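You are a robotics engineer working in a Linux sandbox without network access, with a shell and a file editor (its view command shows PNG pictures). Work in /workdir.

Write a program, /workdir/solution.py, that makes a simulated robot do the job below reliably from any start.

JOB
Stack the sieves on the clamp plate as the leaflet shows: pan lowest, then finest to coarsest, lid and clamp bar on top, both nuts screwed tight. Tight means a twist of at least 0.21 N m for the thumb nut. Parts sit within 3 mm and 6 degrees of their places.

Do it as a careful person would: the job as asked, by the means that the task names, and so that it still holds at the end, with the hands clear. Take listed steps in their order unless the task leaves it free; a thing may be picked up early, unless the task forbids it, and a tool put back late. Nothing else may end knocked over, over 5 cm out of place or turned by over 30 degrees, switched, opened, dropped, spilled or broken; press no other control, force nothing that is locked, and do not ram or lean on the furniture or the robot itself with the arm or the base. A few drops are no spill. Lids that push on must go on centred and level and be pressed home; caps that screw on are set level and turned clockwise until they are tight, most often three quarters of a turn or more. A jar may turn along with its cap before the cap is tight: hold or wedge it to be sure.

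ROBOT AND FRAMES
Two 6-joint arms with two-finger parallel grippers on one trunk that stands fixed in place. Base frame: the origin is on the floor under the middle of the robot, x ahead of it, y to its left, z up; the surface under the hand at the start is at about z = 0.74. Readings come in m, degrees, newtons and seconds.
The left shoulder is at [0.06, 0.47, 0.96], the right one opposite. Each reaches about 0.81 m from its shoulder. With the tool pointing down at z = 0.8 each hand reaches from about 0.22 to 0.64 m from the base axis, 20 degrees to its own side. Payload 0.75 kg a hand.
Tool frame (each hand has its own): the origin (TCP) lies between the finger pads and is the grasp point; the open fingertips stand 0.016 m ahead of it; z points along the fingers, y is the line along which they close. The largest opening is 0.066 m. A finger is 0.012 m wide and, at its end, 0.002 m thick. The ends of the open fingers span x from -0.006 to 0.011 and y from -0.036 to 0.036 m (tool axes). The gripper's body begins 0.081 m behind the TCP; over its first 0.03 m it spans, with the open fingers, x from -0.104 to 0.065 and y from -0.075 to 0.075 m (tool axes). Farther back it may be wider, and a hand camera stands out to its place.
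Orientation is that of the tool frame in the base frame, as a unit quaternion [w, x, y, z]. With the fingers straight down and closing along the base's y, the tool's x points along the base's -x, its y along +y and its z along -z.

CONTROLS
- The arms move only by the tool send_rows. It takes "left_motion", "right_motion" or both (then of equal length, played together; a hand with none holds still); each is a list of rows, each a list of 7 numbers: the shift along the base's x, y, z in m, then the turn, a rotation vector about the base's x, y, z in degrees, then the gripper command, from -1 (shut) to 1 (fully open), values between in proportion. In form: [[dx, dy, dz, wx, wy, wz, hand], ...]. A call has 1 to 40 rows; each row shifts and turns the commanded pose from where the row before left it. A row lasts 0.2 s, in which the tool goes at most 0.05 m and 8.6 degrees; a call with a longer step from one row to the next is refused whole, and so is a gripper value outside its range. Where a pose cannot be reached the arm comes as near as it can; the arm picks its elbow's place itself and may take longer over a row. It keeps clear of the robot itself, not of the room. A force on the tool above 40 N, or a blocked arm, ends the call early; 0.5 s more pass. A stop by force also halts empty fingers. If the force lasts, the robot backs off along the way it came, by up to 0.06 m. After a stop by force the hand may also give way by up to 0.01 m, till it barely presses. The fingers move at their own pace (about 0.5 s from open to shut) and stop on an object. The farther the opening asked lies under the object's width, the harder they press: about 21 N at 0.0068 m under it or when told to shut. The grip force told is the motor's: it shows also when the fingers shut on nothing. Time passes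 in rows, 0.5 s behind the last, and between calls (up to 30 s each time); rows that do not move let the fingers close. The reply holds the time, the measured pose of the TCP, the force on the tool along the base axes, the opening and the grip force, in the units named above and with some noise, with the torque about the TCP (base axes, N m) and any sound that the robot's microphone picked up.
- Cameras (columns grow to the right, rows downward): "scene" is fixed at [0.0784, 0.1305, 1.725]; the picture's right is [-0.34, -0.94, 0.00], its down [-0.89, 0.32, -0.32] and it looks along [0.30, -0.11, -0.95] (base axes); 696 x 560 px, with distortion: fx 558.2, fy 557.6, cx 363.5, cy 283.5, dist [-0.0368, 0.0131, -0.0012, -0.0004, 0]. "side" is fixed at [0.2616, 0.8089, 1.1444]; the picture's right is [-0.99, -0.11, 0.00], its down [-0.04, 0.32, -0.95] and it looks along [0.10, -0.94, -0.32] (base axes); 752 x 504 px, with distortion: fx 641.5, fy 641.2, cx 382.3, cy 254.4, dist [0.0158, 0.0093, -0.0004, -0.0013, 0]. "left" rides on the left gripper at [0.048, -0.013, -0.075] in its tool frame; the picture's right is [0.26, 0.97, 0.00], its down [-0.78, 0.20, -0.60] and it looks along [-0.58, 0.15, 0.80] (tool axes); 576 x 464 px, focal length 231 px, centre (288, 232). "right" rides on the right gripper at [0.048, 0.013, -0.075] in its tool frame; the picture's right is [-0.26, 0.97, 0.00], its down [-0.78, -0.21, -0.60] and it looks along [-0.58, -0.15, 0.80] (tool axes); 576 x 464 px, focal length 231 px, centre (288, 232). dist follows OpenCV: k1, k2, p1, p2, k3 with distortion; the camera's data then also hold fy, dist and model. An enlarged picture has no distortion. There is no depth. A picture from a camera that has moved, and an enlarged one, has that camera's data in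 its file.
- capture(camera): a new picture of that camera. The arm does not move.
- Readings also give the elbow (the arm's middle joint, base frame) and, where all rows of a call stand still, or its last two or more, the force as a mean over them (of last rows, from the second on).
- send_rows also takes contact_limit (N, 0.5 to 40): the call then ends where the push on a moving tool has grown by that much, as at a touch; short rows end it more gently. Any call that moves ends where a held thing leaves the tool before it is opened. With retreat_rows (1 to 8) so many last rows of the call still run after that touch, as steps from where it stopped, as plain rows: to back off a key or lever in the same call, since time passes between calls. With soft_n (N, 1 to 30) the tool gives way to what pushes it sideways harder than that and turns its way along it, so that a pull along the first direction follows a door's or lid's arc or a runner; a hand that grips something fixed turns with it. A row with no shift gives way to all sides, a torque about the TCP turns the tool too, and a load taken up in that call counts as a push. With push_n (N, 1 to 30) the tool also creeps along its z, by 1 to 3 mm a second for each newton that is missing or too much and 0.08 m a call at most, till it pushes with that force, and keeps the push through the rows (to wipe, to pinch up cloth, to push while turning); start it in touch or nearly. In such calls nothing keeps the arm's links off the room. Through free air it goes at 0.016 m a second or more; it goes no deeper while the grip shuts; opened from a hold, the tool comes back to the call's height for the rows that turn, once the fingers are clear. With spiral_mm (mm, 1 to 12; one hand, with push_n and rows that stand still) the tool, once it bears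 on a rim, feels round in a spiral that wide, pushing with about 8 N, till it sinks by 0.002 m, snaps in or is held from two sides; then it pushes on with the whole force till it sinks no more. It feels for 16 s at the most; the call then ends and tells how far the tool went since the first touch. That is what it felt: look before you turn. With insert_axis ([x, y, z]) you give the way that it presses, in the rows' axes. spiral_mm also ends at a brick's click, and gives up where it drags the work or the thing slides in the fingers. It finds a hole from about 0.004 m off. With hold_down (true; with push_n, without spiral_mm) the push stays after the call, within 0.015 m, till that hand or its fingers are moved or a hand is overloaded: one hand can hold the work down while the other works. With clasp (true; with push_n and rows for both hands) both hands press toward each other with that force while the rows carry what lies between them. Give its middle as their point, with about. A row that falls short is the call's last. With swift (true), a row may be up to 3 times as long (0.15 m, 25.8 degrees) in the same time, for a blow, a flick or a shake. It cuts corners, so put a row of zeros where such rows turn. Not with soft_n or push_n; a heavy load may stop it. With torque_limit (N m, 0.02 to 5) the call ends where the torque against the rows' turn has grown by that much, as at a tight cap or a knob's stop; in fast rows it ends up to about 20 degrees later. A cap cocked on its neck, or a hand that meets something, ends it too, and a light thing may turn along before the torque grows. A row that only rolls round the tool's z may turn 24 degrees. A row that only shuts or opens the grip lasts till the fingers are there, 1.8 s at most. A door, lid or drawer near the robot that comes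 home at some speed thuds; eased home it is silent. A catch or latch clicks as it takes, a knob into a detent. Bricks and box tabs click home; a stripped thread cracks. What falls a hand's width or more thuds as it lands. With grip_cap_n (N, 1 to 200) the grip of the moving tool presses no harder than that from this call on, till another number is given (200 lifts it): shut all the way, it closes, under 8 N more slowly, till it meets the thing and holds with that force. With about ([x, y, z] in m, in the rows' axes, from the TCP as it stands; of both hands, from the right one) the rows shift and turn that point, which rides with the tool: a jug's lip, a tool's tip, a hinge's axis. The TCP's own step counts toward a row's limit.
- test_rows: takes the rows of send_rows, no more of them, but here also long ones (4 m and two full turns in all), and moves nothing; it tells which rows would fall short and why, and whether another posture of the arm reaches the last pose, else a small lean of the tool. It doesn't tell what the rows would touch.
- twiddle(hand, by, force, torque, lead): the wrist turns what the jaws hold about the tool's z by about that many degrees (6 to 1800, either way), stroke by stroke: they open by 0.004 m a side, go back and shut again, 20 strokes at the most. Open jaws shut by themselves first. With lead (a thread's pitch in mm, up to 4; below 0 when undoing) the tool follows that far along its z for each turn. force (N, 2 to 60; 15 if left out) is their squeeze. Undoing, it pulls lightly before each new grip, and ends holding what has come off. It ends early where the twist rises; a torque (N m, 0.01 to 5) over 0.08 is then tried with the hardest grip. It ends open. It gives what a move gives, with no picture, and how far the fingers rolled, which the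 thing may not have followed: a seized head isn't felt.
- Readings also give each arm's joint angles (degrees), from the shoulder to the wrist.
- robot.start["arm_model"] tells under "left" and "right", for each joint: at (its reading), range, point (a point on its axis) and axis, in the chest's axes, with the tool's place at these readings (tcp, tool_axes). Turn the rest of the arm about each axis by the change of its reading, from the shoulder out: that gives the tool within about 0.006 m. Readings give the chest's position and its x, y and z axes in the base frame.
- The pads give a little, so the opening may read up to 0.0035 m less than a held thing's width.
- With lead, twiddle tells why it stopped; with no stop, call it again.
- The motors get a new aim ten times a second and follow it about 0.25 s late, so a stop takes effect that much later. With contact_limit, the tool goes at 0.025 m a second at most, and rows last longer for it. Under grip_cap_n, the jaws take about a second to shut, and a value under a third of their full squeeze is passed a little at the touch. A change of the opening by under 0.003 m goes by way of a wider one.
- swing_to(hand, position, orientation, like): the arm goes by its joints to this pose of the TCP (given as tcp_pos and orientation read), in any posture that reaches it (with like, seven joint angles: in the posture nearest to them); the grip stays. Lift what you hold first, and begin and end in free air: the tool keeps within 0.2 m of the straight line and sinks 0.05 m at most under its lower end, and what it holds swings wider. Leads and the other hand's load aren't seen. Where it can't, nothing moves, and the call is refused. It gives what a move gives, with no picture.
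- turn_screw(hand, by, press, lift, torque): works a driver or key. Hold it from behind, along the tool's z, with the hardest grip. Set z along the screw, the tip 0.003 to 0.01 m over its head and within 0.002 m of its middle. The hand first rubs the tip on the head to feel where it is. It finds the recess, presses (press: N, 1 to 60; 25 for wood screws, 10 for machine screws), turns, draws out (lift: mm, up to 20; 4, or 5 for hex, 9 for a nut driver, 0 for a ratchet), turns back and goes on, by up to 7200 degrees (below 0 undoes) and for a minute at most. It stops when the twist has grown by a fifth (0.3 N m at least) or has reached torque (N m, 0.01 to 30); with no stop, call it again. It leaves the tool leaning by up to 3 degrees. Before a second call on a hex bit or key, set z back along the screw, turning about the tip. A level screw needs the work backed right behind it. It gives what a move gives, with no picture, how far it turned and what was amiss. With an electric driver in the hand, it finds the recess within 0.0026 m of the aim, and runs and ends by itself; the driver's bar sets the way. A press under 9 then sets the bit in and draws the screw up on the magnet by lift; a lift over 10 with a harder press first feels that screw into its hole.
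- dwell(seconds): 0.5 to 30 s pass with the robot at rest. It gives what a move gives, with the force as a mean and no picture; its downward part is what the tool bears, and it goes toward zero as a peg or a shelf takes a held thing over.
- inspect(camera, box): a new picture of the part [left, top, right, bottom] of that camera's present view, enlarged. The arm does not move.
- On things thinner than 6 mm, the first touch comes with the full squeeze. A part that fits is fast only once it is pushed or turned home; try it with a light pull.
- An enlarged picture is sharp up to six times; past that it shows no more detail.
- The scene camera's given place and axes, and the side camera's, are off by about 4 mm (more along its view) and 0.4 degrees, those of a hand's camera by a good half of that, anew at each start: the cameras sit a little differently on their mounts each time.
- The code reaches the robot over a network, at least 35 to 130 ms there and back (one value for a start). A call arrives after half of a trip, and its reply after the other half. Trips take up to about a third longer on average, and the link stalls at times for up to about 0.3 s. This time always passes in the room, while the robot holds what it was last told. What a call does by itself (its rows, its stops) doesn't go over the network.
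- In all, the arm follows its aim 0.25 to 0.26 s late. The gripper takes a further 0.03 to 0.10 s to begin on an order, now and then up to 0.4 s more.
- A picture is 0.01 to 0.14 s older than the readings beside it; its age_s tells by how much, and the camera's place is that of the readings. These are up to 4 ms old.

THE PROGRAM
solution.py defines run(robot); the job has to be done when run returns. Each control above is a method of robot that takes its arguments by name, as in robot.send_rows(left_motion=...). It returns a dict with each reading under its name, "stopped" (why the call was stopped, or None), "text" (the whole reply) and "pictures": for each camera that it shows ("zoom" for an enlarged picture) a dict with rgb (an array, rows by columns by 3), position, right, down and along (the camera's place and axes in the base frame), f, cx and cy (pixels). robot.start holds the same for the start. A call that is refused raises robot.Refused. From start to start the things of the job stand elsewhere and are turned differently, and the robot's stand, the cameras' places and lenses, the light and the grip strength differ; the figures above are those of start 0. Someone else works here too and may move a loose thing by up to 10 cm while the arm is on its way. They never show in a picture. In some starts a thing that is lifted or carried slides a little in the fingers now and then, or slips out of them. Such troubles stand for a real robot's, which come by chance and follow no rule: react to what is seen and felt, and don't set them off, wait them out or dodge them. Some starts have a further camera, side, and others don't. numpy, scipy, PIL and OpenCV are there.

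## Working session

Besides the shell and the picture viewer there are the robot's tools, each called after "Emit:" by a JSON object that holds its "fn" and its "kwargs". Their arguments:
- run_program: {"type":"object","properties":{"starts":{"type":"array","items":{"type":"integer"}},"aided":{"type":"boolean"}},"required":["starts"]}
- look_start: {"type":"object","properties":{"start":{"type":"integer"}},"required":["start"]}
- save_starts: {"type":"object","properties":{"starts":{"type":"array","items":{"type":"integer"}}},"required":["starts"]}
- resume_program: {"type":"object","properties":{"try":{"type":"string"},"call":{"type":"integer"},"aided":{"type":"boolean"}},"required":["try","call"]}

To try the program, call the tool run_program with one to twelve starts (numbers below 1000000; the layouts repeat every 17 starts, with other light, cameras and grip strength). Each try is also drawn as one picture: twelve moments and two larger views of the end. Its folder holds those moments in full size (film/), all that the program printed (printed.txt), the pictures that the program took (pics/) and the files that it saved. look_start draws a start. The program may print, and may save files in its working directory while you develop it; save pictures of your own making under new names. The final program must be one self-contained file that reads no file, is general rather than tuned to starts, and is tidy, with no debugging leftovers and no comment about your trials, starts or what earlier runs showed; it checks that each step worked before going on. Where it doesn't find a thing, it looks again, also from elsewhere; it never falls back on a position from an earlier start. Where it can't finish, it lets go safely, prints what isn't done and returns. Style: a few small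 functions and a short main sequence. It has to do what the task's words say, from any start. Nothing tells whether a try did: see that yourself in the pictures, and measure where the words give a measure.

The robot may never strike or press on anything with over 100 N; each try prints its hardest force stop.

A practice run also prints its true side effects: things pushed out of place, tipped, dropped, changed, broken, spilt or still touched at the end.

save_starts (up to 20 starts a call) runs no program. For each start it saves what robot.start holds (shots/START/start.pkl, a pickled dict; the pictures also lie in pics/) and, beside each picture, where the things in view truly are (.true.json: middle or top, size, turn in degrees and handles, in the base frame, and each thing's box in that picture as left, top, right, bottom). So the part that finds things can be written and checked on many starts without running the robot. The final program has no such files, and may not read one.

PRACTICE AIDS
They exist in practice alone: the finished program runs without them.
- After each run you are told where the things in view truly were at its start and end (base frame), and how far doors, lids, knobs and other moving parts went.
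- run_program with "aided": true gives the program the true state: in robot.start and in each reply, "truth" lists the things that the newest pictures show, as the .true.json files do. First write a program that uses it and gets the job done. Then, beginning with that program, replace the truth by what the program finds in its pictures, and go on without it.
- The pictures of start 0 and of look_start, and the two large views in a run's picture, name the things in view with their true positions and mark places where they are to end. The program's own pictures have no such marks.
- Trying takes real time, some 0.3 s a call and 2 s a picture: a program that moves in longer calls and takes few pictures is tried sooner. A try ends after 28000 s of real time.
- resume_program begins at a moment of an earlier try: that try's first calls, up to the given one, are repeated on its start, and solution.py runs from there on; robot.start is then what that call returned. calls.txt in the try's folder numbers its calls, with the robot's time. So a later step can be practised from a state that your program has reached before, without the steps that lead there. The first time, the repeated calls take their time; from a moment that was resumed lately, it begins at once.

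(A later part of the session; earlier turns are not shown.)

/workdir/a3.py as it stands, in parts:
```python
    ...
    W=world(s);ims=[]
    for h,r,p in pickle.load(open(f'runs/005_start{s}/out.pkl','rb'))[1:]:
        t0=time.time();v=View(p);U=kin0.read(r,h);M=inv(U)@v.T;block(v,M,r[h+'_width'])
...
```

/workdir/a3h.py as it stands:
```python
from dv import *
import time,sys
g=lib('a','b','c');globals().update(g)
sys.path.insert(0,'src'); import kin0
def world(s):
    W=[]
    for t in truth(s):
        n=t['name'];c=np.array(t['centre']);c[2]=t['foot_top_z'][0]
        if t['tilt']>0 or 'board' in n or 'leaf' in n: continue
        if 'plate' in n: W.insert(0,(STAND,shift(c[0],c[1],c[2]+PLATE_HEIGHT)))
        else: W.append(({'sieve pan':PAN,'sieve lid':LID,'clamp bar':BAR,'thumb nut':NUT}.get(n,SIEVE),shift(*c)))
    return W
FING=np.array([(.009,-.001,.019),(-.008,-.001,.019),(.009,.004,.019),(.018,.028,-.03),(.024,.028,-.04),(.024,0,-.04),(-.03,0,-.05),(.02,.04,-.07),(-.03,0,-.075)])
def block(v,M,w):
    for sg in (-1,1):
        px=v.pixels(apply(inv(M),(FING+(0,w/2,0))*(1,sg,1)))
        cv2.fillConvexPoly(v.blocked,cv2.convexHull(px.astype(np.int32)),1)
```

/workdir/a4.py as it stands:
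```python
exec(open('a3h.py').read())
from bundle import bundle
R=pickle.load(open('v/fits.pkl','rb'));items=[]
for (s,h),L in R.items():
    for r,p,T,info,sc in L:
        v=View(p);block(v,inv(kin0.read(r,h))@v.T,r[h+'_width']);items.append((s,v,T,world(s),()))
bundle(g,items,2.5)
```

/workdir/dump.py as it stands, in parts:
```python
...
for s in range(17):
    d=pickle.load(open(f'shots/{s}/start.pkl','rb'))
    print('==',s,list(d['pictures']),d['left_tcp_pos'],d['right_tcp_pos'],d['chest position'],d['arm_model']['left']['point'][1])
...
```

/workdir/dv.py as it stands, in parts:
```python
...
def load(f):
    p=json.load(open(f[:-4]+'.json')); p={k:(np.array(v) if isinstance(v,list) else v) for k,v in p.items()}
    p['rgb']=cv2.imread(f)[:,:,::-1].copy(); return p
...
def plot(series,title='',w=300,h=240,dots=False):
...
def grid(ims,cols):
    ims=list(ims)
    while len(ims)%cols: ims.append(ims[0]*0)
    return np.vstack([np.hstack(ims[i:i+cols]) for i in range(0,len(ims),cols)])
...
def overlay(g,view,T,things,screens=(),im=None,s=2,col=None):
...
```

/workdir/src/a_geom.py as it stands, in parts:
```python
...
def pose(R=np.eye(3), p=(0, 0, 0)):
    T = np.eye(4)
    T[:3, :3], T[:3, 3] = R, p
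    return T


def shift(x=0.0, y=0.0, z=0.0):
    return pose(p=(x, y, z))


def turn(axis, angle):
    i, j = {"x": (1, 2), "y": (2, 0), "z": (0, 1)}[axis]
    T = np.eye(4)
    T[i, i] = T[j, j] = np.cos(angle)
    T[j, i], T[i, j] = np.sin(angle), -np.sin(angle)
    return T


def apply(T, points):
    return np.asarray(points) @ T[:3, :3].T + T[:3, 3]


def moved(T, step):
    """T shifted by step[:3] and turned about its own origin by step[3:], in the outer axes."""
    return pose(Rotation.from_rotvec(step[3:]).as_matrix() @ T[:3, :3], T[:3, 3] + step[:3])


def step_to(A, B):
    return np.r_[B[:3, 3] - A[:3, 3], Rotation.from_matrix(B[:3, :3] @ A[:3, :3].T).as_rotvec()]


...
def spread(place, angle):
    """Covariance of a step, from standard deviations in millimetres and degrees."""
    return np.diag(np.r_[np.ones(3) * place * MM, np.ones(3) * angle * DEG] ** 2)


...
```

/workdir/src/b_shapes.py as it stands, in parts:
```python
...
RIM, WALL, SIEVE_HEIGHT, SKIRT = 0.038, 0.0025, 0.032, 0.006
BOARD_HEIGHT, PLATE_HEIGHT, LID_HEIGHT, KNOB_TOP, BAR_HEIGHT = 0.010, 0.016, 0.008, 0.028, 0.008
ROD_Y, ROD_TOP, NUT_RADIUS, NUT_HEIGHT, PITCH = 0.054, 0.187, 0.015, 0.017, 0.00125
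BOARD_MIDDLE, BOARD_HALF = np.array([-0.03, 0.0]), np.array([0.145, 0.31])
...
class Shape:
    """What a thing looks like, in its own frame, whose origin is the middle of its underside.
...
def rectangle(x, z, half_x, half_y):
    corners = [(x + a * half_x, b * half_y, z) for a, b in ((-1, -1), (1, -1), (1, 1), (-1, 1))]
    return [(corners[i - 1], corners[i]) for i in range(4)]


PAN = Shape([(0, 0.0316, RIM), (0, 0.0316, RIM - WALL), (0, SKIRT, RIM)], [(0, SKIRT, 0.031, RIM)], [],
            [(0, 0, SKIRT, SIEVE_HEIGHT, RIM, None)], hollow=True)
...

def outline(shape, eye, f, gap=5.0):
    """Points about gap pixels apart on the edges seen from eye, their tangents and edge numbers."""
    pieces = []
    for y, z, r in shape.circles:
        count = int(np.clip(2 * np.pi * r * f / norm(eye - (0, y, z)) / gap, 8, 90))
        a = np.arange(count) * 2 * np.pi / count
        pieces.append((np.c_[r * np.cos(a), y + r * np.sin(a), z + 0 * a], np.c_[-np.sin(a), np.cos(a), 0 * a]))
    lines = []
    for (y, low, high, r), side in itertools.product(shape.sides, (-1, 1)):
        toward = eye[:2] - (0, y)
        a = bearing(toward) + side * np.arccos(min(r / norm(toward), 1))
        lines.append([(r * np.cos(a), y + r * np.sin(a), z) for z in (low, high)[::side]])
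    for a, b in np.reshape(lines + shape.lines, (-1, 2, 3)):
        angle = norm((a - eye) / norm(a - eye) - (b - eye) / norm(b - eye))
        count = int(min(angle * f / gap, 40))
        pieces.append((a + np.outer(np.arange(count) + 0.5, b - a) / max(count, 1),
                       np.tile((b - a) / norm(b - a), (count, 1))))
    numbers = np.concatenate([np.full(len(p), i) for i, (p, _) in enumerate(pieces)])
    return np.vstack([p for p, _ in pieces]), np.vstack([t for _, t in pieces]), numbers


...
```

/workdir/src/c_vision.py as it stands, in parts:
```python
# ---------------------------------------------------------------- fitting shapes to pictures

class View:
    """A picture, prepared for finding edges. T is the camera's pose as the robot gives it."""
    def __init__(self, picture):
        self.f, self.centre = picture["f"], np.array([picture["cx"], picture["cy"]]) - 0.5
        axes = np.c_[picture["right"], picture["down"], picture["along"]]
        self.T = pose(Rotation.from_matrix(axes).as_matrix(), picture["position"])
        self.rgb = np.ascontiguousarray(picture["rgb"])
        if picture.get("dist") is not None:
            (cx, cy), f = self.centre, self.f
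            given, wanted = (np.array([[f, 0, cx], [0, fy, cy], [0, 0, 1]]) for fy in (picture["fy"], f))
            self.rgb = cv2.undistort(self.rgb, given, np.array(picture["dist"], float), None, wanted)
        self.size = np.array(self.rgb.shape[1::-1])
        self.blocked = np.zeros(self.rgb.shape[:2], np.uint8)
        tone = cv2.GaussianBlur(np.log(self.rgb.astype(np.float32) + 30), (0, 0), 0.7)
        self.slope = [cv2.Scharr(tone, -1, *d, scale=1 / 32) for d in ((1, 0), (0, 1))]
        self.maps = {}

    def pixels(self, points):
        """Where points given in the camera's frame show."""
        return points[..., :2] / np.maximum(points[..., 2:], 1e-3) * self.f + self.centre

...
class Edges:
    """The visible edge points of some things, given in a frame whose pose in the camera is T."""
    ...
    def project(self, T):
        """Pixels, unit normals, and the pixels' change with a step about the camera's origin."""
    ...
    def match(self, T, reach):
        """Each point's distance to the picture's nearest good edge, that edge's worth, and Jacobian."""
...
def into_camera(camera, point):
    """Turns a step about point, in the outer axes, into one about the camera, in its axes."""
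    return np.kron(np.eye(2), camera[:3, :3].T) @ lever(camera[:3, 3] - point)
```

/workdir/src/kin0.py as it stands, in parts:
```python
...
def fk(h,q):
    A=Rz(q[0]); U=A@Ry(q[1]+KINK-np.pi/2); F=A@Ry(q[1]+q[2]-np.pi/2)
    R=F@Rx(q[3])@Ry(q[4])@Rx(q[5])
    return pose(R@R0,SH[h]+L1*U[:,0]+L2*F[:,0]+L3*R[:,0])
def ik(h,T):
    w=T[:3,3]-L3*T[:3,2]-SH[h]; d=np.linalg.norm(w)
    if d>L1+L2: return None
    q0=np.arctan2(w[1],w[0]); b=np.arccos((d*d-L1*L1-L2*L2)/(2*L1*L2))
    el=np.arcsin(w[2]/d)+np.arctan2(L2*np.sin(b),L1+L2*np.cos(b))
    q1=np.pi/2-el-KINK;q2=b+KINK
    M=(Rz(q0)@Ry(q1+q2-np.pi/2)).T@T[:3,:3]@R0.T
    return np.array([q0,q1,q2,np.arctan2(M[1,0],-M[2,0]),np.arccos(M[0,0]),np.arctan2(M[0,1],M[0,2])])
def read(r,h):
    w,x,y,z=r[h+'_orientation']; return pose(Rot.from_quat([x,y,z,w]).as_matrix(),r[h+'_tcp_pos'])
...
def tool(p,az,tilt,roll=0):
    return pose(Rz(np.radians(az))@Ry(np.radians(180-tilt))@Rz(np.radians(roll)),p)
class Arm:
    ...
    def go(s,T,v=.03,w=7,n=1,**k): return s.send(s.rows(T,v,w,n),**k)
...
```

View /workdir/v/a.png

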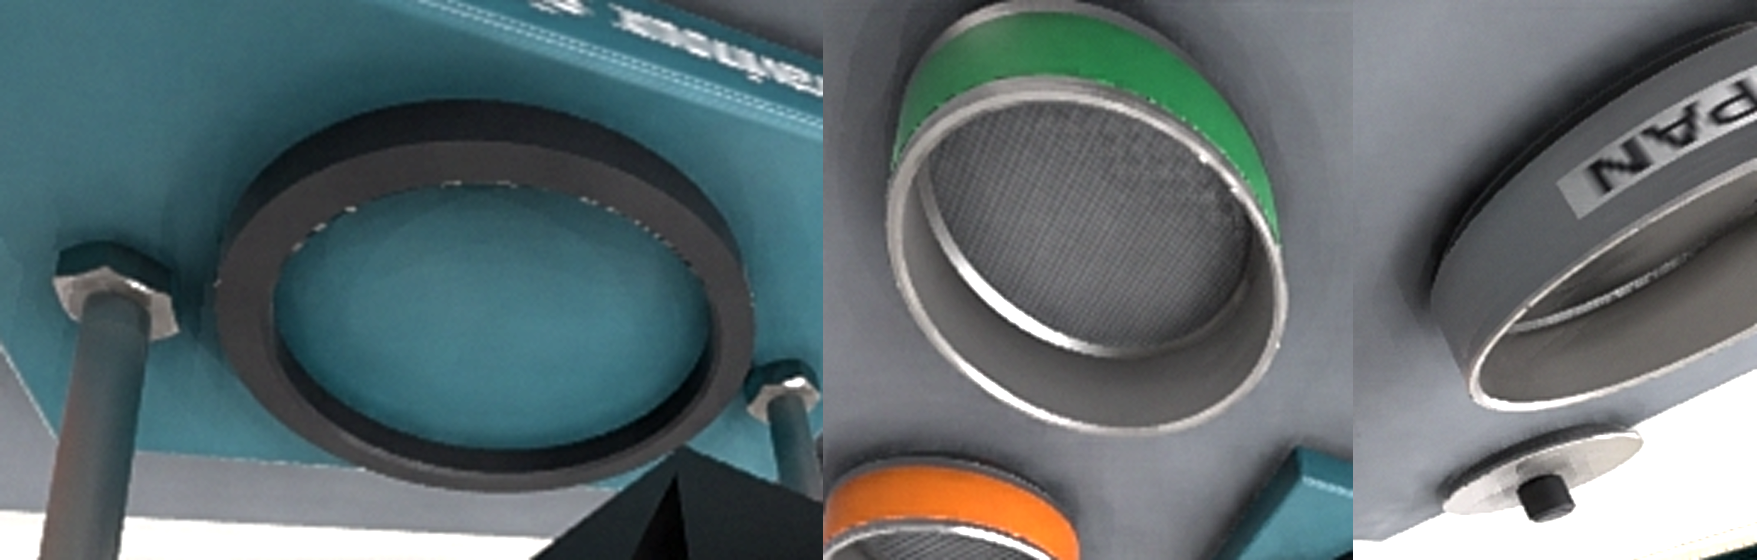

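```bash
cd /workdir; python3 - <<'E'
s=open('src/b_shapes.py').read()
a=s.index('PAN = Shape');b=s.index('def outline')
s=s[:a]+'''PAN = Shape([(0, 0.0316, 0.0378), (0, 0.0314, 0.0352), (0, SKIRT, 0.0378)], [(0, SKIRT, 0.031, RIM)], [],
            [(0, 0, SKIRT, SIEVE_HEIGHT, 0.0378, None)], hollow=True)
SIEVE = Shape(PAN.circles[:2] + [(0, 0.0285, RIM), (0, 0.0102, RIM)], PAN.sides, [], PAN.solids, hollow=True)
LID = Shape([(0, LID_HEIGHT, RIM), (0, 0.0265, 0.0085), (0, LID_HEIGHT, 0.009)], [(0, LID_HEIGHT, 0.026, 0.009)], [],
            [(0, 0, 0.005, LID_HEIGHT, RIM, None), (0, 0, LID_HEIGHT, 0.0265, 0.009, None)])
NUT = Shape([(0, NUT_HEIGHT, 0.0146), (0, NUT_HEIGHT, 0.004), (0, 0.005, 0.0146)],
            [(0, 0.005, NUT_HEIGHT, 0.0149)], [], [(0, 0, 0.005, NUT_HEIGHT, 0.0146, None)])
BAR = Shape([(y, BAR_HEIGHT, r) for y, r in ((-ROD_Y, 0.0047), (0, 0.0117), (ROD_Y, 0.0047))], [],
            rectangle(0, BAR_HEIGHT, 0.0178, 0.0678) + rectangle(0, 0, 0.0178, 0.0678),
            [(0, 0, 0, BAR_HEIGHT, 0.0178, 0.0678)])
STAND = Shape([(0, 0.0075, 0.0425), (0, 0.007, 0.0357), (0, 0, 0.0425)]
              + [(y, ROD_TOP, 0.0027) for y in (-ROD_Y, ROD_Y)],
              [(y, 0.008, ROD_TOP - 0.002, 0.0038) for y in (-ROD_Y, ROD_Y)],
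              rectangle(0, 0, 0.05, 0.075) + rectangle(0, -PLATE_HEIGHT, 0.05, 0.075)
              + rectangle(BOARD_MIDDLE[0], -PLATE_HEIGHT - 0.001, *BOARD_HALF),
              [(0, 0, -PLATE_HEIGHT, 0, 0.05, 0.075), (0, 0, -0.001, 0.007, 0.0425, None)]
              + [(0, y, 0, ROD_TOP, 0.0038, None) for y in (-ROD_Y, ROD_Y)])


'''+s[b:]
open('src/b_shapes.py','w').write(s)
s=open('src/c_vision.py').read()
s=s.replace('''        tone = cv2.GaussianBlur(np.log(self.rgb.astype(np.float32) + 30), (0, 0), 0.7)
        self.slope = [cv2.Scharr(tone, -1, *d, scale=1 / 32) for d in ((1, 0), (0, 1))]
''','''        tone = cv2.GaussianBlur(self.rgb.astype(np.float32), (0, 0), 0.6)
        light = cv2.GaussianBlur(tone.mean(2), (0, 0), 6)[..., None] + 30
        self.slope = [cv2.Scharr(tone, -1, *d, scale=1 / 32) / light for d in ((1, 0), (0, 1))]
''')
open('src/c_vision.py','w').write(s)
E
python3 a3.py | awk '{s+=$3}END{print s/NR}'; python3 a4.py | grep -v -e BAR -e NUT
cat > a5.py <<'E'
exec(open('a3h.py').read())
from scipy.optimize import least_squares
R=pickle.load(open('v/fits.pkl','rb'))
for (s,h),L in R.items():
    Ms=[inv(kin0.read(r,h))@View(p).T for r,p,*_ in L];M=moved(Ms[0],np.mean([step_to(Ms[0],m) for m in Ms],0))
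    Q=[kin0.ik(h,View(p).T@inv(M)) for r,p,*_ in L]
    def res(x,raw=False):
        o=[];e=[]
        for q,(r,p,T,info,sc) in zip(Q,L):
            U=kin0.fk(h,q+x[:6]*DEG);C=U@moved(M,x[6:12]*np.r_[[MM]*3,[DEG]*3])
            d=step_to(np.eye(4),T@C);o+=list(np.linalg.cholesky(info).T@d)
            Z=np.kron(np.eye(2),turn('z',q[0])[:3,:3].T);e.append(Z@step_to(U,inv(T)@inv(C)@U)/np.r_[[MM]*3,[DEG]*3])
        return np.array(e) if raw else np.r_[o,x/np.r_[[3]*6,[4]*3,[.3]*3]]
    f=least_squares(res,np.zeros(12));print(s,h,f.x.round(2),'chi %.1f'%np.sqrt(np.mean(f.fun**2)));e=res(f.x,1);print('  rms',np.sqrt((e**2).mean(0)).round(2))
    if s==0 and h=='right': print(e.round(2))
E
python3 a5.py
```

```text
0.740208
LID circ 0 [ 0.  8. 38.] dr 0.11(0.13) dz 0.23(0.34) n 469 mad 0.22
LID circ 1 [ 0.  26.5  8.5] dr 0.12(0.28) dz -0.34(0.44) n 136 mad 0.31
LID circ 2 [0. 8. 9.] dr -1.25(0.47) dz 1.70(0.60) n 90 mad 0.24
LID side 0 [ 0.  8. 26.  9.] dr -0.48(0.22) dz -0.48(0.22) n 50 mad 0.15
PAN circ 0 [ 0.  31.6 37.8] dr -0.18(0.10) dz 0.16(0.30) n 346 mad 0.30
PAN circ 1 [ 0.  31.4 35.2] dr -0.01(0.10) dz -0.36(0.31) n 324 mad 0.25
PAN circ 2 [ 0.   6.  37.8] dr 0.06(0.24) dz 0.28(0.42) n 118 mad 0.19
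PAN side 0 [ 0.  6. 31. 38.] dr -0.42(0.24) dz -0.42(0.24) n 36 mad 0.47
SIEVE circ 0 [ 0.  31.6 37.8] dr 0.10(0.06) dz -0.40(0.27) n 2756 mad 0.69
SIEVE circ 1 [ 0.  31.4 35.2] dr -0.10(0.05) dz -0.08(0.27) n 2625 mad 0.34
SIEVE circ 2 [ 0.  28.5 38. ] dr -0.33(0.09) dz 0.03(0.29) n 1441 mad 0.53
SIEVE circ 3 [ 0.  10.2 38. ] dr -0.10(0.08) dz 0.18(0.28) n 1323 mad 0.24
SIEVE side 0 [ 0.  6. 31. 38.] dr -0.04(0.09) dz -0.04(0.09) n 371 mad 0.43
STAND circ 0 [ 0.   7.5 42.5] dr -0.54(0.04) dz 1.02(0.27) n 1494 mad 0.13
STAND circ 1 [ 0.   7.  35.7] dr -0.43(0.05) dz 0.54(0.27) n 1291 mad 0.25
STAND circ 2 [ 0.   0.  42.5] dr -0.56(0.09) dz 1.73(0.31) n 522 mad 0.14
STAND circ 3 [-54.  187.    2.7] dr 0.13(0.11) dz -0.33(0.31) n 165 mad 0.30
STAND circ 4 [ 54.  187.    2.7] dr 0.10(0.13) dz -0.41(0.31) n 157 mad 0.31
STAND line 0 [-50.   0.   0.] dr -0.28(0.23) dz -0.41(0.41) n 500 mad 0.40
STAND line 1 [  0. -75.   0.] dr -0.47(0.18) dz 1.03(0.39) n 392 mad 0.58
STAND line 2 [50.  0.  0.] dr 0.01(0.29) dz -0.04(0.37) n 643 mad 0.50
STAND line 3 [ 0. 75.  0.] dr 0.01(0.14) dz 0.60(0.35) n 340 mad 0.29
STAND line 4 [-50.   0. -16.] dr -0.05(0.24) dz -0.24(0.49) n 448 mad 1.04
STAND line 5 [  0. -75. -16.] dr -0.29(0.38) dz 0.29(1.44) n 88 mad 1.66
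STAND line 7 [  0.  75. -16.] dr -1.27(0.59) dz 1.03(1.23) n 73 mad 0.56
STAND line 8 [-175.    0.  -17.] dr -0.04(0.20) dz -1.21(0.78) n 310 mad 0.61
STAND line 9 [ -30. -310.  -17.] dr 0.10(0.35) dz -0.47(0.39) n 292 mad 0.09
STAND line 10 [115.   0. -17.] dr 0.30(0.29) dz -0.68(0.37) n 1016 mad 0.14
STAND line 11 [-30. 310. -17.] dr -0.74(0.40) dz -0.27(0.41) n 254 mad 0.09
STAND side 0 [-54.    8.  185.    3.8] dr -0.08(0.03) dz -0.08(0.03) n 1513 mad 0.17
STAND side 1 [ 54.    8.  185.    3.8] dr -0.07(0.02) dz -0.07(0.02) n 1464 mad 0.20
0 right [-1.   -0.68  0.44  3.88 -0.9   0.1   3.7  -0.55 -4.6  -0.33 -0.45  0.01] chi 6.3
  rms [0.67 1.05 0.76 0.24 0.16 0.17]
[[ 0.1   0.16 -0.35  0.23  0.07  0.14]
 [ 0.79  0.08  1.57  0.18  0.07 -0.03]
 [ 0.67  0.26  0.77  0.39  0.23 -0.01]
 [-0.05  0.03 -0.03  0.08 -0.01 -0.01]
 [-0.8   2.01  0.28 -0.16  0.02 -0.42]
 [ 0.34 -0.73  1.03  0.28  0.22 -0.08]
 [-0.04 -1.47  0.3   0.27  0.17 -0.03]
 [-1.54 -0.94  1.02  0.01 -0.22 -0.34]
 [-0.02 -0.94  0.02  0.1   0.11 -0.01]
 [-0.63 -2.03 -0.55  0.45  0.25  0.09]
 [-0.85 -0.72 -0.17  0.16 -0.14  0.1 ]
 [ 0.23 -0.04 -1.04  0.07  0.17  0.01]]
0 left [ 0.42  1.23 -1.    1.72  3.07  1.73 -5.16 -3.13 -2.01 -0.44  0.78  0.04] chi 11.2
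  rms [1.8  2.18 1.37 0.33 0.3  0.41]
1 right [ 0.01  0.5  -0.8  -0.89  1.81  0.98  3.96 -0.58 -6.93  0.29  0.13  0.02] chi 4.0
  rms [0.56 0.66 0.36 0.12 0.08 0.09]
1 left [ 0.28 -0.17  0.01 -0.96  0.08  1.12 -1.26  2.83 -2.56  0.32 -0.4  -0.  ] chi 2.2
  rms [0.53 0.4  0.36 0.06 0.09 0.1 ]
```

```bash
cd /workdir; python3 - <<'E'
s=open('src/b_shapes.py').read()
s=s.replace("PLATE_HEIGHT, LID_HEIGHT, KNOB_TOP, BAR_HEIGHT = 0.010, 0.016,","PLATE_HEIGHT, LID_HEIGHT, KNOB_TOP, BAR_HEIGHT = 0.010, 0.018,").replace("0.054, 0.187,","0.054, 0.185,")
s=s.replace("[(0, 0.0075, 0.0425), (0, 0.007, 0.0357), (0, 0, 0.0425)]","[(0, 0.007, 0.042), (0, 0.0058, 0.0353), (0, 0, 0.042)]").replace("0.007, 0.0425, None","0.007, 0.042, None")
s=s.replace("rectangle(0, 0, 0.05, 0.075) + rectangle(0, -PLATE_HEIGHT, 0.05, 0.075)","rectangle(0, -0.001, 0.0496, 0.0746) + rectangle(0, 0.001 - PLATE_HEIGHT, 0.0496, 0.0746)").replace("(0, 0, -PLATE_HEIGHT, 0, 0.05, 0.075)","(0, 0, -PLATE_HEIGHT, -0.001, 0.0496, 0.0746)")
open('src/b_shapes.py','w').write(s)
E
python3 a3.py | awk '{s+=$3}END{print s/NR}'; python3 a4.py | grep STAND
cat > a6.py <<'E'
exec(open('a3h.py').read())
from scipy.optimize import least_squares
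data=[]
for s in range(17):
    d=pickle.load(open(f'shots/{s}/start.pkl','rb'))
    for h in ('left','right'):
        v=View(d['pictures'][h]);data.append(((s,h),v,inv(kin0.read(d,h))@v.T,d[h+'_width']))
M0={k:M for k,v,M,w in data}
for s in (0,1):
    for i,(h,r,p) in enumerate(pickle.load(open(f'runs/005_start{s}/out.pkl','rb'))[1:]):
        if i%12 in (2,5,6,7,9,11): data.append(((s,h),View(p),M0[s,h],r[h+'_width']))
keys=sorted(M0)
# front outer edge, back inner edge, tip, window front edge
P=np.array([[5.5,2,17],[17,17,-30],[-4.5,0,17],[-26,6.5,-48],[5,0,18.5],[-3.5,0,18.5]])*MM
def shape(P,w): return Shape([],[],[(a*(1,sg,1),b*(1,sg,1)) for sg in (-1,1) for a,b in (P+(0,w/2,0)).reshape(-1,2,3)],[])
off={k:np.zeros(3) for k in keys}
for it in range(4):
    obs=[];ims=[];sc=[]
    for k,v,M,w in data:
        th=[(shape(P,w),np.eye(4))];F=fit(v,inv(shift(*off[k])@M),spread(4 if it<2 else 1,.1),th);v.maps={};sc.append(F.score)
        e=Edges(v,F.T,th);px,n,_=e.project(F.T);o,wt,_=e.match(F.T,4 if it<2 else 1.5);m=wt>.5
        obs.append((k,v,M,w,(px+n*o[:,None])[m],e.numbers[m]));ims.append(overlay(g,v,F.T,th,s=1)[130:420])
    def res(x):
        Q=P+x[:18].reshape(-1,3)*MM;o=[]
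        for k,v,M,w,px,num in obs:
            i=keys.index(k);T=inv(shift(*x[18+3*i:21+3*i]*MM)@M);L=v.pixels(apply(T,np.array(shape(Q,w).lines)))[num]
            d=L[:,1]-L[:,0];d/=norm(d,axis=1)[:,None];u=px-L[:,0];o.append(d[:,0]*u[:,1]-d[:,1]*u[:,0])
        o=np.concatenate(o);o=np.sign(o)*np.sqrt(np.log1p((o/.5)**2))*.4
        return np.r_[o,x[:18]/10,x[18:]/2.5]
    f=least_squares(res,np.r_[np.zeros(18),np.ravel([off[k] for k in keys])/MM],max_nfev=15)
    P=P+f.x[:18].reshape(-1,3)*MM;O=f.x[18:].reshape(-1,3);off=dict(zip(keys,O*MM))
    print(np.mean(sc),np.min(sc),(P/MM).round(1).tolist(),O.mean(0),O.std(0))
print(O[:4]);cv2.imwrite('v/a.png',grid([ims[i] for i in list(np.argsort(sc)[:4])+[35,36]],3))
E
python3 a6.py
```

```text
0.755833
STAND circ 0 [ 0.  7. 42.] dr -0.05(0.04) dz -0.19(0.27) n 1485 mad 0.13
STAND circ 2 [ 0.  0. 42.] dr 0.00(0.09) dz 0.12(0.30) n 546 mad 0.14
STAND circ 3 [-54.  185.    2.7] dr 0.14(0.11) dz -0.10(0.32) n 164 mad 0.28
STAND circ 4 [ 54.  185.    2.7] dr 0.09(0.13) dz -0.17(0.32) n 160 mad 0.29
STAND line 0 [-49.6   0.   -1. ] dr -0.05(0.23) dz -1.29(0.41) n 504 mad 0.38
STAND line 1 [  0.  -74.6  -1. ] dr -0.24(0.16) dz 0.57(0.37) n 392 mad 0.50
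STAND line 2 [49.6  0.  -1. ] dr 0.33(0.29) dz -0.68(0.37) n 613 mad 0.45
STAND line 3 [ 0.  74.6 -1. ] dr 0.36(0.14) dz -0.11(0.35) n 340 mad 0.29
STAND line 4 [-49.6   0.  -17. ] dr 0.46(0.25) dz -0.36(0.50) n 451 mad 1.27
STAND line 5 [  0.  -74.6 -17. ] dr -0.29(0.54) dz 0.63(1.32) n 87 mad 0.89
STAND line 7 [  0.   74.6 -17. ] dr -0.75(0.59) dz 0.99(1.10) n 72 mad 0.31
STAND line 8 [-175.    0.  -19.] dr 0.23(0.17) dz -1.53(0.75) n 312 mad 0.48
STAND line 9 [ -30. -310.  -19.] dr 0.07(0.36) dz -0.23(0.39) n 293 mad 0.09
STAND line 10 [115.   0. -19.] dr 0.24(0.30) dz -0.40(0.38) n 1017 mad 0.13
STAND line 11 [-30. 310. -19.] dr -0.75(0.40) dz 0.02(0.41) n 254 mad 0.09
STAND side 0 [-54.    8.  183.    3.8] dr -0.08(0.03) dz -0.08(0.03) n 1492 mad 0.17
STAND side 1 [ 54.    8.  183.    3.8] dr -0.07(0.02) dz -0.07(0.02) n 1459 mad 0.20
0.724903223518905 0.4410089951693485 [[7.9, 2.4, 17.7], [17.2, 21.9, -27.8], [-2.3, 0.2, 16.2], [-25.5, 6.6, -48.2], [5.0, 0.0, 17.9], [-3.5, -0.1, 17.6]] [-0.0099  0.0935 -0.0007] [2.0301 1.8701 2.508 ]
0.8980284094480493 0.4787209109059226 [[8.0, 2.4, 17.7], [17.2, 22.0, -27.8], [-2.3, 0.2, 16.2], [-25.5, 6.6, -48.2], [5.0, -0.0, 17.9], [-3.5, 0.1, 18.0]] [ 0.      0.1205 -0.0007] [2.037  1.8653 2.4094]
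0.8981113623071232 0.47098160137609735 [[7.9, 2.5, 17.7], [17.2, 22.0, -27.8], [-2.3, 0.2, 16.2], [-25.5, 6.6, -48.2], [5.0, 0.0, 17.9], [-3.5, 0.0, 17.9]] [ 0.0002  0.1207 -0.0001] [2.037  1.866  2.4083]
0.8978890406242508 0.47054523157682976 [[7.9, 2.5, 17.7], [17.2, 22.1, -27.8], [-2.3, 0.2, 16.2], [-25.5, 6.6, -48.2], [5.0, -0.0, 17.9], [-3.5, 0.1, 18.0]] [ 0.      0.1208 -0.    ] [2.0373 1.866  2.4108]
[[ 0.5285 -0.8907 -1.5806]
 [ 1.4927  0.8535 -2.859 ]
 [-2.2627  1.9009 -0.6565]
 [ 4.9235 -0.8563 -6.2083]]
```

View /workdir/v/a.png

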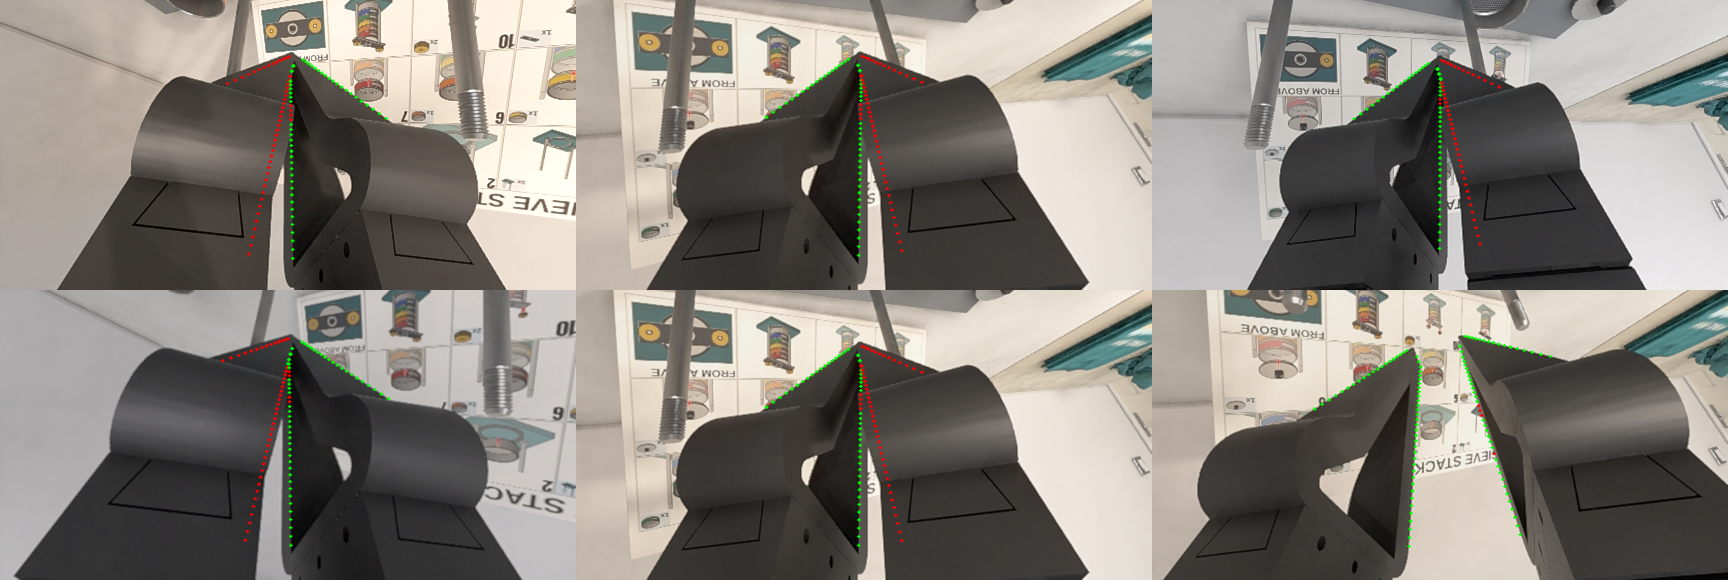

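```bash
cd /workdir; sed -i 's/(0, 0.0058, 0.0353), //' src/b_shapes.py; cat src/kin0.py > solution.py; cat >> solution.py <<'E'
def run(robot):
    L,R=Arm(robot,'left'),Arm(robot,'right')
    out=[];rng=np.random.default_rng(1)
    c=[t['centre'] for t in robot.start['truth'] if 'bar' in t['name']][0]
    L.go(tool([.25,.5,1.05],0,0)); R.go(tool([.25,-.55,1.05],0,0))
    out.append(('scene',None,robot.capture(camera='scene')['pictures']['scene'],None))
    for A,sg in ((R,1),(L,-1)):
        A.go(tool([.3,c[1]-sg*.15,1.03],sg*45,20))
        def shot(T):
            s=rng.choice([-1,1],6); A.go(fk(A.h,ik(A.h,T)-np.radians(s*[2,2.5,2,4,3,4])));A.go(T,n=3); A.go(T)
            out.append((A.h,A.r,robot.capture(camera=A.h)['pictures'][A.h],s))
        for i in range(10): shot(tool([c[0],c[1]-sg*.06,.89],sg*35,25))
        n=0
        while n<30:
            T=tool([rng.uniform(.28,c[0]),c[1]-sg*rng.uniform(.0,.3),rng.uniform(.88,1.0)],sg*rng.uniform(-10,100),rng.uniform(0,45))
            q=ik(A.h,T)
            if q is None or q[2]<.6 or q[4]<.3 or abs(q[3])>1.6: continue
            shot(T);n+=1
        A.go(tool([.25,-sg*.5,1.05],0,0))
    pickle.dump(out,open('out.pkl','wb'))
E
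```

```text
(no output)
```

Emit:
{"fn": "run_program", "kwargs": {"starts": [0,2,3], "aided": true}}

```text
start 0: the program ran to its end; ended at 315 s after 327 calls; force stops 0; side effects: none; picture: runs/006_start0/film.png
truly, at the start (base frame, m): sieve pan middle [0.299, 0.137, 0.764], turned 143.0 degrees; finest sieve middle [0.464, -0.305, 0.766], turned 178.0 degrees; fine sieve middle [0.372, -0.185, 0.766], turned -90.0 degrees; medium sieve middle [0.389, 0.273, 0.765], turned -144.0 degrees; coarse sieve middle [0.558, -0.238, 0.766], turned -85.0 degrees; coarsest sieve middle [0.489, 0.137, 0.766], turned -165.0 degrees; sieve lid middle [0.525, 0.257, 0.764], turned -17.0 degrees; clamp bar middle [0.362, -0.045, 0.763], turned -90.0 degrees; thumb nut middle [0.28, -0.287, 0.748], turned -66.0 degrees; thumb nut middle [0.269, -0.231, 0.748], turned 54.0 degrees; sieve clamp plate middle [0.487, -0.045, 0.851], turned -90.0 degrees; sieve kit board middle [0.457, -0.045, 0.749], turned -90.0 degrees
truly, at the end (base frame, m): sieve pan middle [0.299, 0.137, 0.764], turned 143.0 degrees; finest sieve middle [0.464, -0.305, 0.766], turned 178.0 degrees; fine sieve middle [0.372, -0.185, 0.766], turned -90.0 degrees; medium sieve middle [0.389, 0.273, 0.765], turned -144.0 degrees; coarse sieve middle [0.558, -0.238, 0.766], turned -85.0 degrees; coarsest sieve middle [0.489, 0.137, 0.766], turned -165.0 degrees; sieve lid middle [0.525, 0.257, 0.764], turned -17.0 degrees; clamp bar middle [0.362, -0.045, 0.763], turned -90.0 degrees; thumb nut middle [0.28, -0.287, 0.748], turned -66.0 degrees; thumb nut middle [0.269, -0.231, 0.748], turned 54.0 degrees

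start 2: the program ran to its end; ended at 321 s after 327 calls; force stops 0; side effects: none; picture: runs/006_start2/film.png
truly, at the start (base frame, m): sieve pan middle [0.372, 0.145, 0.766], turned -90.0 degrees; finest sieve middle [0.483, -0.328, 0.762], turned 179.0 degrees; fine sieve middle [0.372, -0.135, 0.766], turned -90.0 degrees; medium sieve middle [0.385, 0.293, 0.766], turned -14.0 degrees; coarse sieve middle [0.56, -0.14, 0.766], turned -111.0 degrees; coarsest sieve middle [0.487, 0.145, 0.766], turned -90.0 degrees; sieve lid middle [0.522, 0.305, 0.764], turned 144.0 degrees; clamp bar middle [0.362, 0.005, 0.763], turned -90.0 degrees; thumb nut middle [0.289, 0.085, 0.748], turned 63.0 degrees; thumb nut middle [0.277, -0.197, 0.748], turned -43.0 degrees; sieve clamp plate middle [0.487, 0.005, 0.851], turned -90.0 degrees; sieve kit board middle [0.457, 0.005, 0.749], turned -90.0 degrees
truly, at the end (base frame, m): sieve pan middle [0.372, 0.145, 0.766], turned -90.0 degrees; finest sieve middle [0.483, -0.328, 0.762], turned 179.0 degrees; fine sieve middle [0.372, -0.135, 0.766], turned -90.0 degrees; medium sieve middle [0.385, 0.293, 0.766], turned -14.0 degrees; coarse sieve middle [0.56, -0.14, 0.766], turned -111.0 degrees; coarsest sieve middle [0.487, 0.145, 0.766], turned -90.0 degrees; sieve lid middle [0.522, 0.305, 0.764], turned 144.0 degrees; clamp bar middle [0.362, 0.005, 0.763], turned -90.0 degrees; thumb nut middle [0.289, 0.085, 0.748], turned 63.0 degrees; thumb nut middle [0.277, -0.197, 0.748], turned -43.0 degrees

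start 3: the program ran to its end; ended at 340 s after 327 calls; force stops 0; side effects: none; picture: runs/006_start3/film.png
truly, at the start (base frame, m): sieve pan middle [0.507, 0.222, 0.766], turned 80.0 degrees; finest sieve middle [0.514, -0.271, 0.766], turned -49.0 degrees; fine sieve middle [0.578, -0.146, 0.766], turned -76.0 degrees; medium sieve middle [0.395, 0.293, 0.766], turned -54.0 degrees; coarse sieve middle [0.369, -0.317, 0.764], turned -174.0 degrees; coarsest sieve middle [0.626, 0.146, 0.766], turned 25.0 degrees; sieve lid middle [0.623, 0.3, 0.764], turned 108.0 degrees; clamp bar middle [0.412, 0.005, 0.763], turned -90.0 degrees; thumb nut middle [0.35, -0.111, 0.75], turned 174.0 degrees; thumb nut middle [0.345, 0.002, 0.748], turned 96.0 degrees; sieve kit board middle [0.507, 0.005, 0.749], turned -90.0 degrees; sieve clamp plate middle [0.537, 0.005, 0.851], turned -90.0 degrees
truly, at the end (base frame, m): sieve pan middle [0.507, 0.222, 0.766], turned 80.0 degrees; finest sieve middle [0.514, -0.271, 0.766], turned -49.0 degrees; fine sieve middle [0.578, -0.146, 0.766], turned -76.0 degrees; medium sieve middle [0.395, 0.293, 0.766], turned -54.0 degrees; coarse sieve middle [0.369, -0.317, 0.764], turned -174.0 degrees; coarsest sieve middle [0.626, 0.146, 0.766], turned 25.0 degrees; sieve lid middle [0.623, 0.3, 0.764], turned 108.0 degrees; clamp bar middle [0.412, 0.005, 0.763], turned -90.0 degrees; thumb nut middle [0.35, -0.111, 0.75], turned 174.0 degrees; thumb nut middle [0.345, 0.002, 0.748], turned 96.0 degrees
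```

```bash
cd /workdir; cat > a7.py <<'E'
exec(open('a3h.py').read())
R={}
P=np.array([[7.9, 2.5, 17.7], [17.2, 22.1, -27.8], [-2.3, 0.2, 16.2], [-25.5, 6.6, -48.2]])*MM
def shape(P,w): return Shape([],[],[(a*(1,sg,1),b*(1,sg,1)) for sg in (-1,1) for a,b in (P+(0,w/2,0)).reshape(-1,2,3)],[])
for s in (0,2,3):
    W=world(s);D=pickle.load(open(f'runs/006_start{s}/out.pkl','rb'))[1:]
    for hh in ('right','left'):
        L=[d for d in D if d[0]==hh]
        Ms=[inv(kin0.read(r,h))@pose(np.c_[p['right'],p['down'],p['along']],p['position']) for h,r,p,_ in L];M=moved(Ms[0],np.mean([step_to(Ms[0],m) for m in Ms],0));M[:3,:3]=Rotation.from_matrix(M[:3,:3]).as_matrix()
        o=[];Mt=[]
        for h,r,p,sg in L:
            v=View(p);U=v.T@inv(M)
            if len(o)%8==0: Mt.append(step_to(M,inv(fit(v,inv(M),spread(3,.05),[(shape(P,r[h+'_width']),np.eye(4))]).T)));v.maps={}
            block(v,M,r[h+'_width'])
            A=into_camera(v.T,U[:3,3]);F=fit(v,inv(v.T),A@spread(7,3)@A.T,W)
            F=fit(v,F.T,A@spread(5,1)@A.T,W);o.append((U,F.T,F.info,F.score,sg,r))
        print(s,h,np.mean(Mt,0)[:3]/MM,np.std(Mt,0)[:3]/MM,np.sort([x[3] for x in o])[:6].round(2))
        R[s,h]=(moved(M,np.median(Mt,0)),o)
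pickle.dump(R,open('v/fits2.pkl','wb'))
E
python3 a7.py
cat > a8.py <<'E'
exec(open('a3h.py').read())
R=pickle.load(open('v/fits2.pkl','rb'));ims=[]
for (s,h),(M,L) in R.items():
    L=[l for l in L if l[3]>.55]
    Q=np.array([kin0.ik(h,l[0]) for l in L]);Qt=np.array([kin0.ik(h,inv(l[1])@inv(M)) for l in L]);S=np.array([l[4] for l in L]);d=(Qt-Q)/DEG
    print(s,h,'cluster sd',d[:10].std(0).round(2),'dir',np.array([np.polyfit(S[:10,j],d[:10,j],1)[0] for j in range(6)]).round(2),'all dir',np.array([np.polyfit(S[:,j],d[:,j],1)[0] for j in range(6)]).round(2),'tcp sd',np.std([step_to(l[0],inv(l[1])@inv(M))[:3] for l in L[:10]],0).round(4)*1e3)
    for j in range(6): ims.append(plot([(Q[S[:,j]==k,j]/DEG,d[S[:,j]==k,j]) for k in (-1,1,)][:1]+[(Q[:1,j]/DEG,d[:1,j]),(Q[S[:,j]==1,j]/DEG,d[S[:,j]==1,j])],f'{s}{h} j{j}',h=170,dots=True))
cv2.imwrite('v/a.png',grid(ims,6))
E
python3 a8.py
```

```text
0 right [ 0.3872  0.8595 -2.6337] [0.0236 0.0204 0.0898] [0.72 0.73 0.73 0.73 0.74 0.74]
0 left [ 0.012  -0.1984 -1.1594] [0.0114 0.0087 0.0697] [0.71 0.71 0.72 0.72 0.72 0.72]
2 right [-2.442   1.3432  1.7028] [0.0154 0.02   0.0661] [0.73 0.75 0.75 0.75 0.75 0.76]
2 left [-1.3254  0.0044  0.8415] [0.0097 0.0062 0.0728] [0.65 0.65 0.65 0.65 0.65 0.65]
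3 right [-0.3866  1.4556 -0.3111] [0.0236 0.0147 0.1266] [0.67 0.67 0.68 0.68 0.68 0.69]
3 left [-1.0614 -2.2202  1.4483] [0.0131 0.0034 0.0296] [0.72 0.75 0.75 0.76 0.76 0.76]
0 right cluster sd [0.02 0.03 0.04 0.06 0.04 0.07] dir [ 0.01  0.03  0.   -0.03  0.02 -0.01] all dir [-0.03  0.03 -0.07 -0.05  0.1   0.07] tcp sd [0.1 0.1 0.2]
0 left cluster sd [0.01 0.02 0.05 0.04 0.04 0.04] dir [ 0.    0.   -0.01 -0.    0.    0.02] all dir [-0.01  0.01 -0.04 -0.01  0.   -0.01] tcp sd [0.1 0.1 0.2]
2 right cluster sd [0.03 0.02 0.03 0.05 0.04 0.07] dir [-0.01 -0.   -0.   -0.01  0.01  0.01] all dir [-0.02 -0.03  0.03 -0.01 -0.08  0.05] tcp sd [0.2 0.1 0.1]
2 left cluster sd [0.02 0.02 0.05 0.05 0.06 0.06] dir [-0.   -0.01 -0.02  0.02 -0.04 -0.03] all dir [ 0.   -0.02 -0.01  0.03 -0.02 -0.  ] tcp sd [0.1 0.1 0.2]
3 right cluster sd [0.09 0.05 0.06 0.29 0.1  0.37] dir [-0.    0.02 -0.01 -0.04 -0.02 -0.23] all dir [-0.03 -0.04  0.03  0.   -0.05 -0.07] tcp sd [0.2 0.3 0.4]
3 left cluster sd [0.02 0.03 0.05 0.04 0.05 0.05] dir [-0.    0.01  0.02  0.02 -0.01  0.  ] all dir [-0.   -0.02  0.03  0.02 -0.06 -0.04] tcp sd [0.1 0.2 0.1]
```

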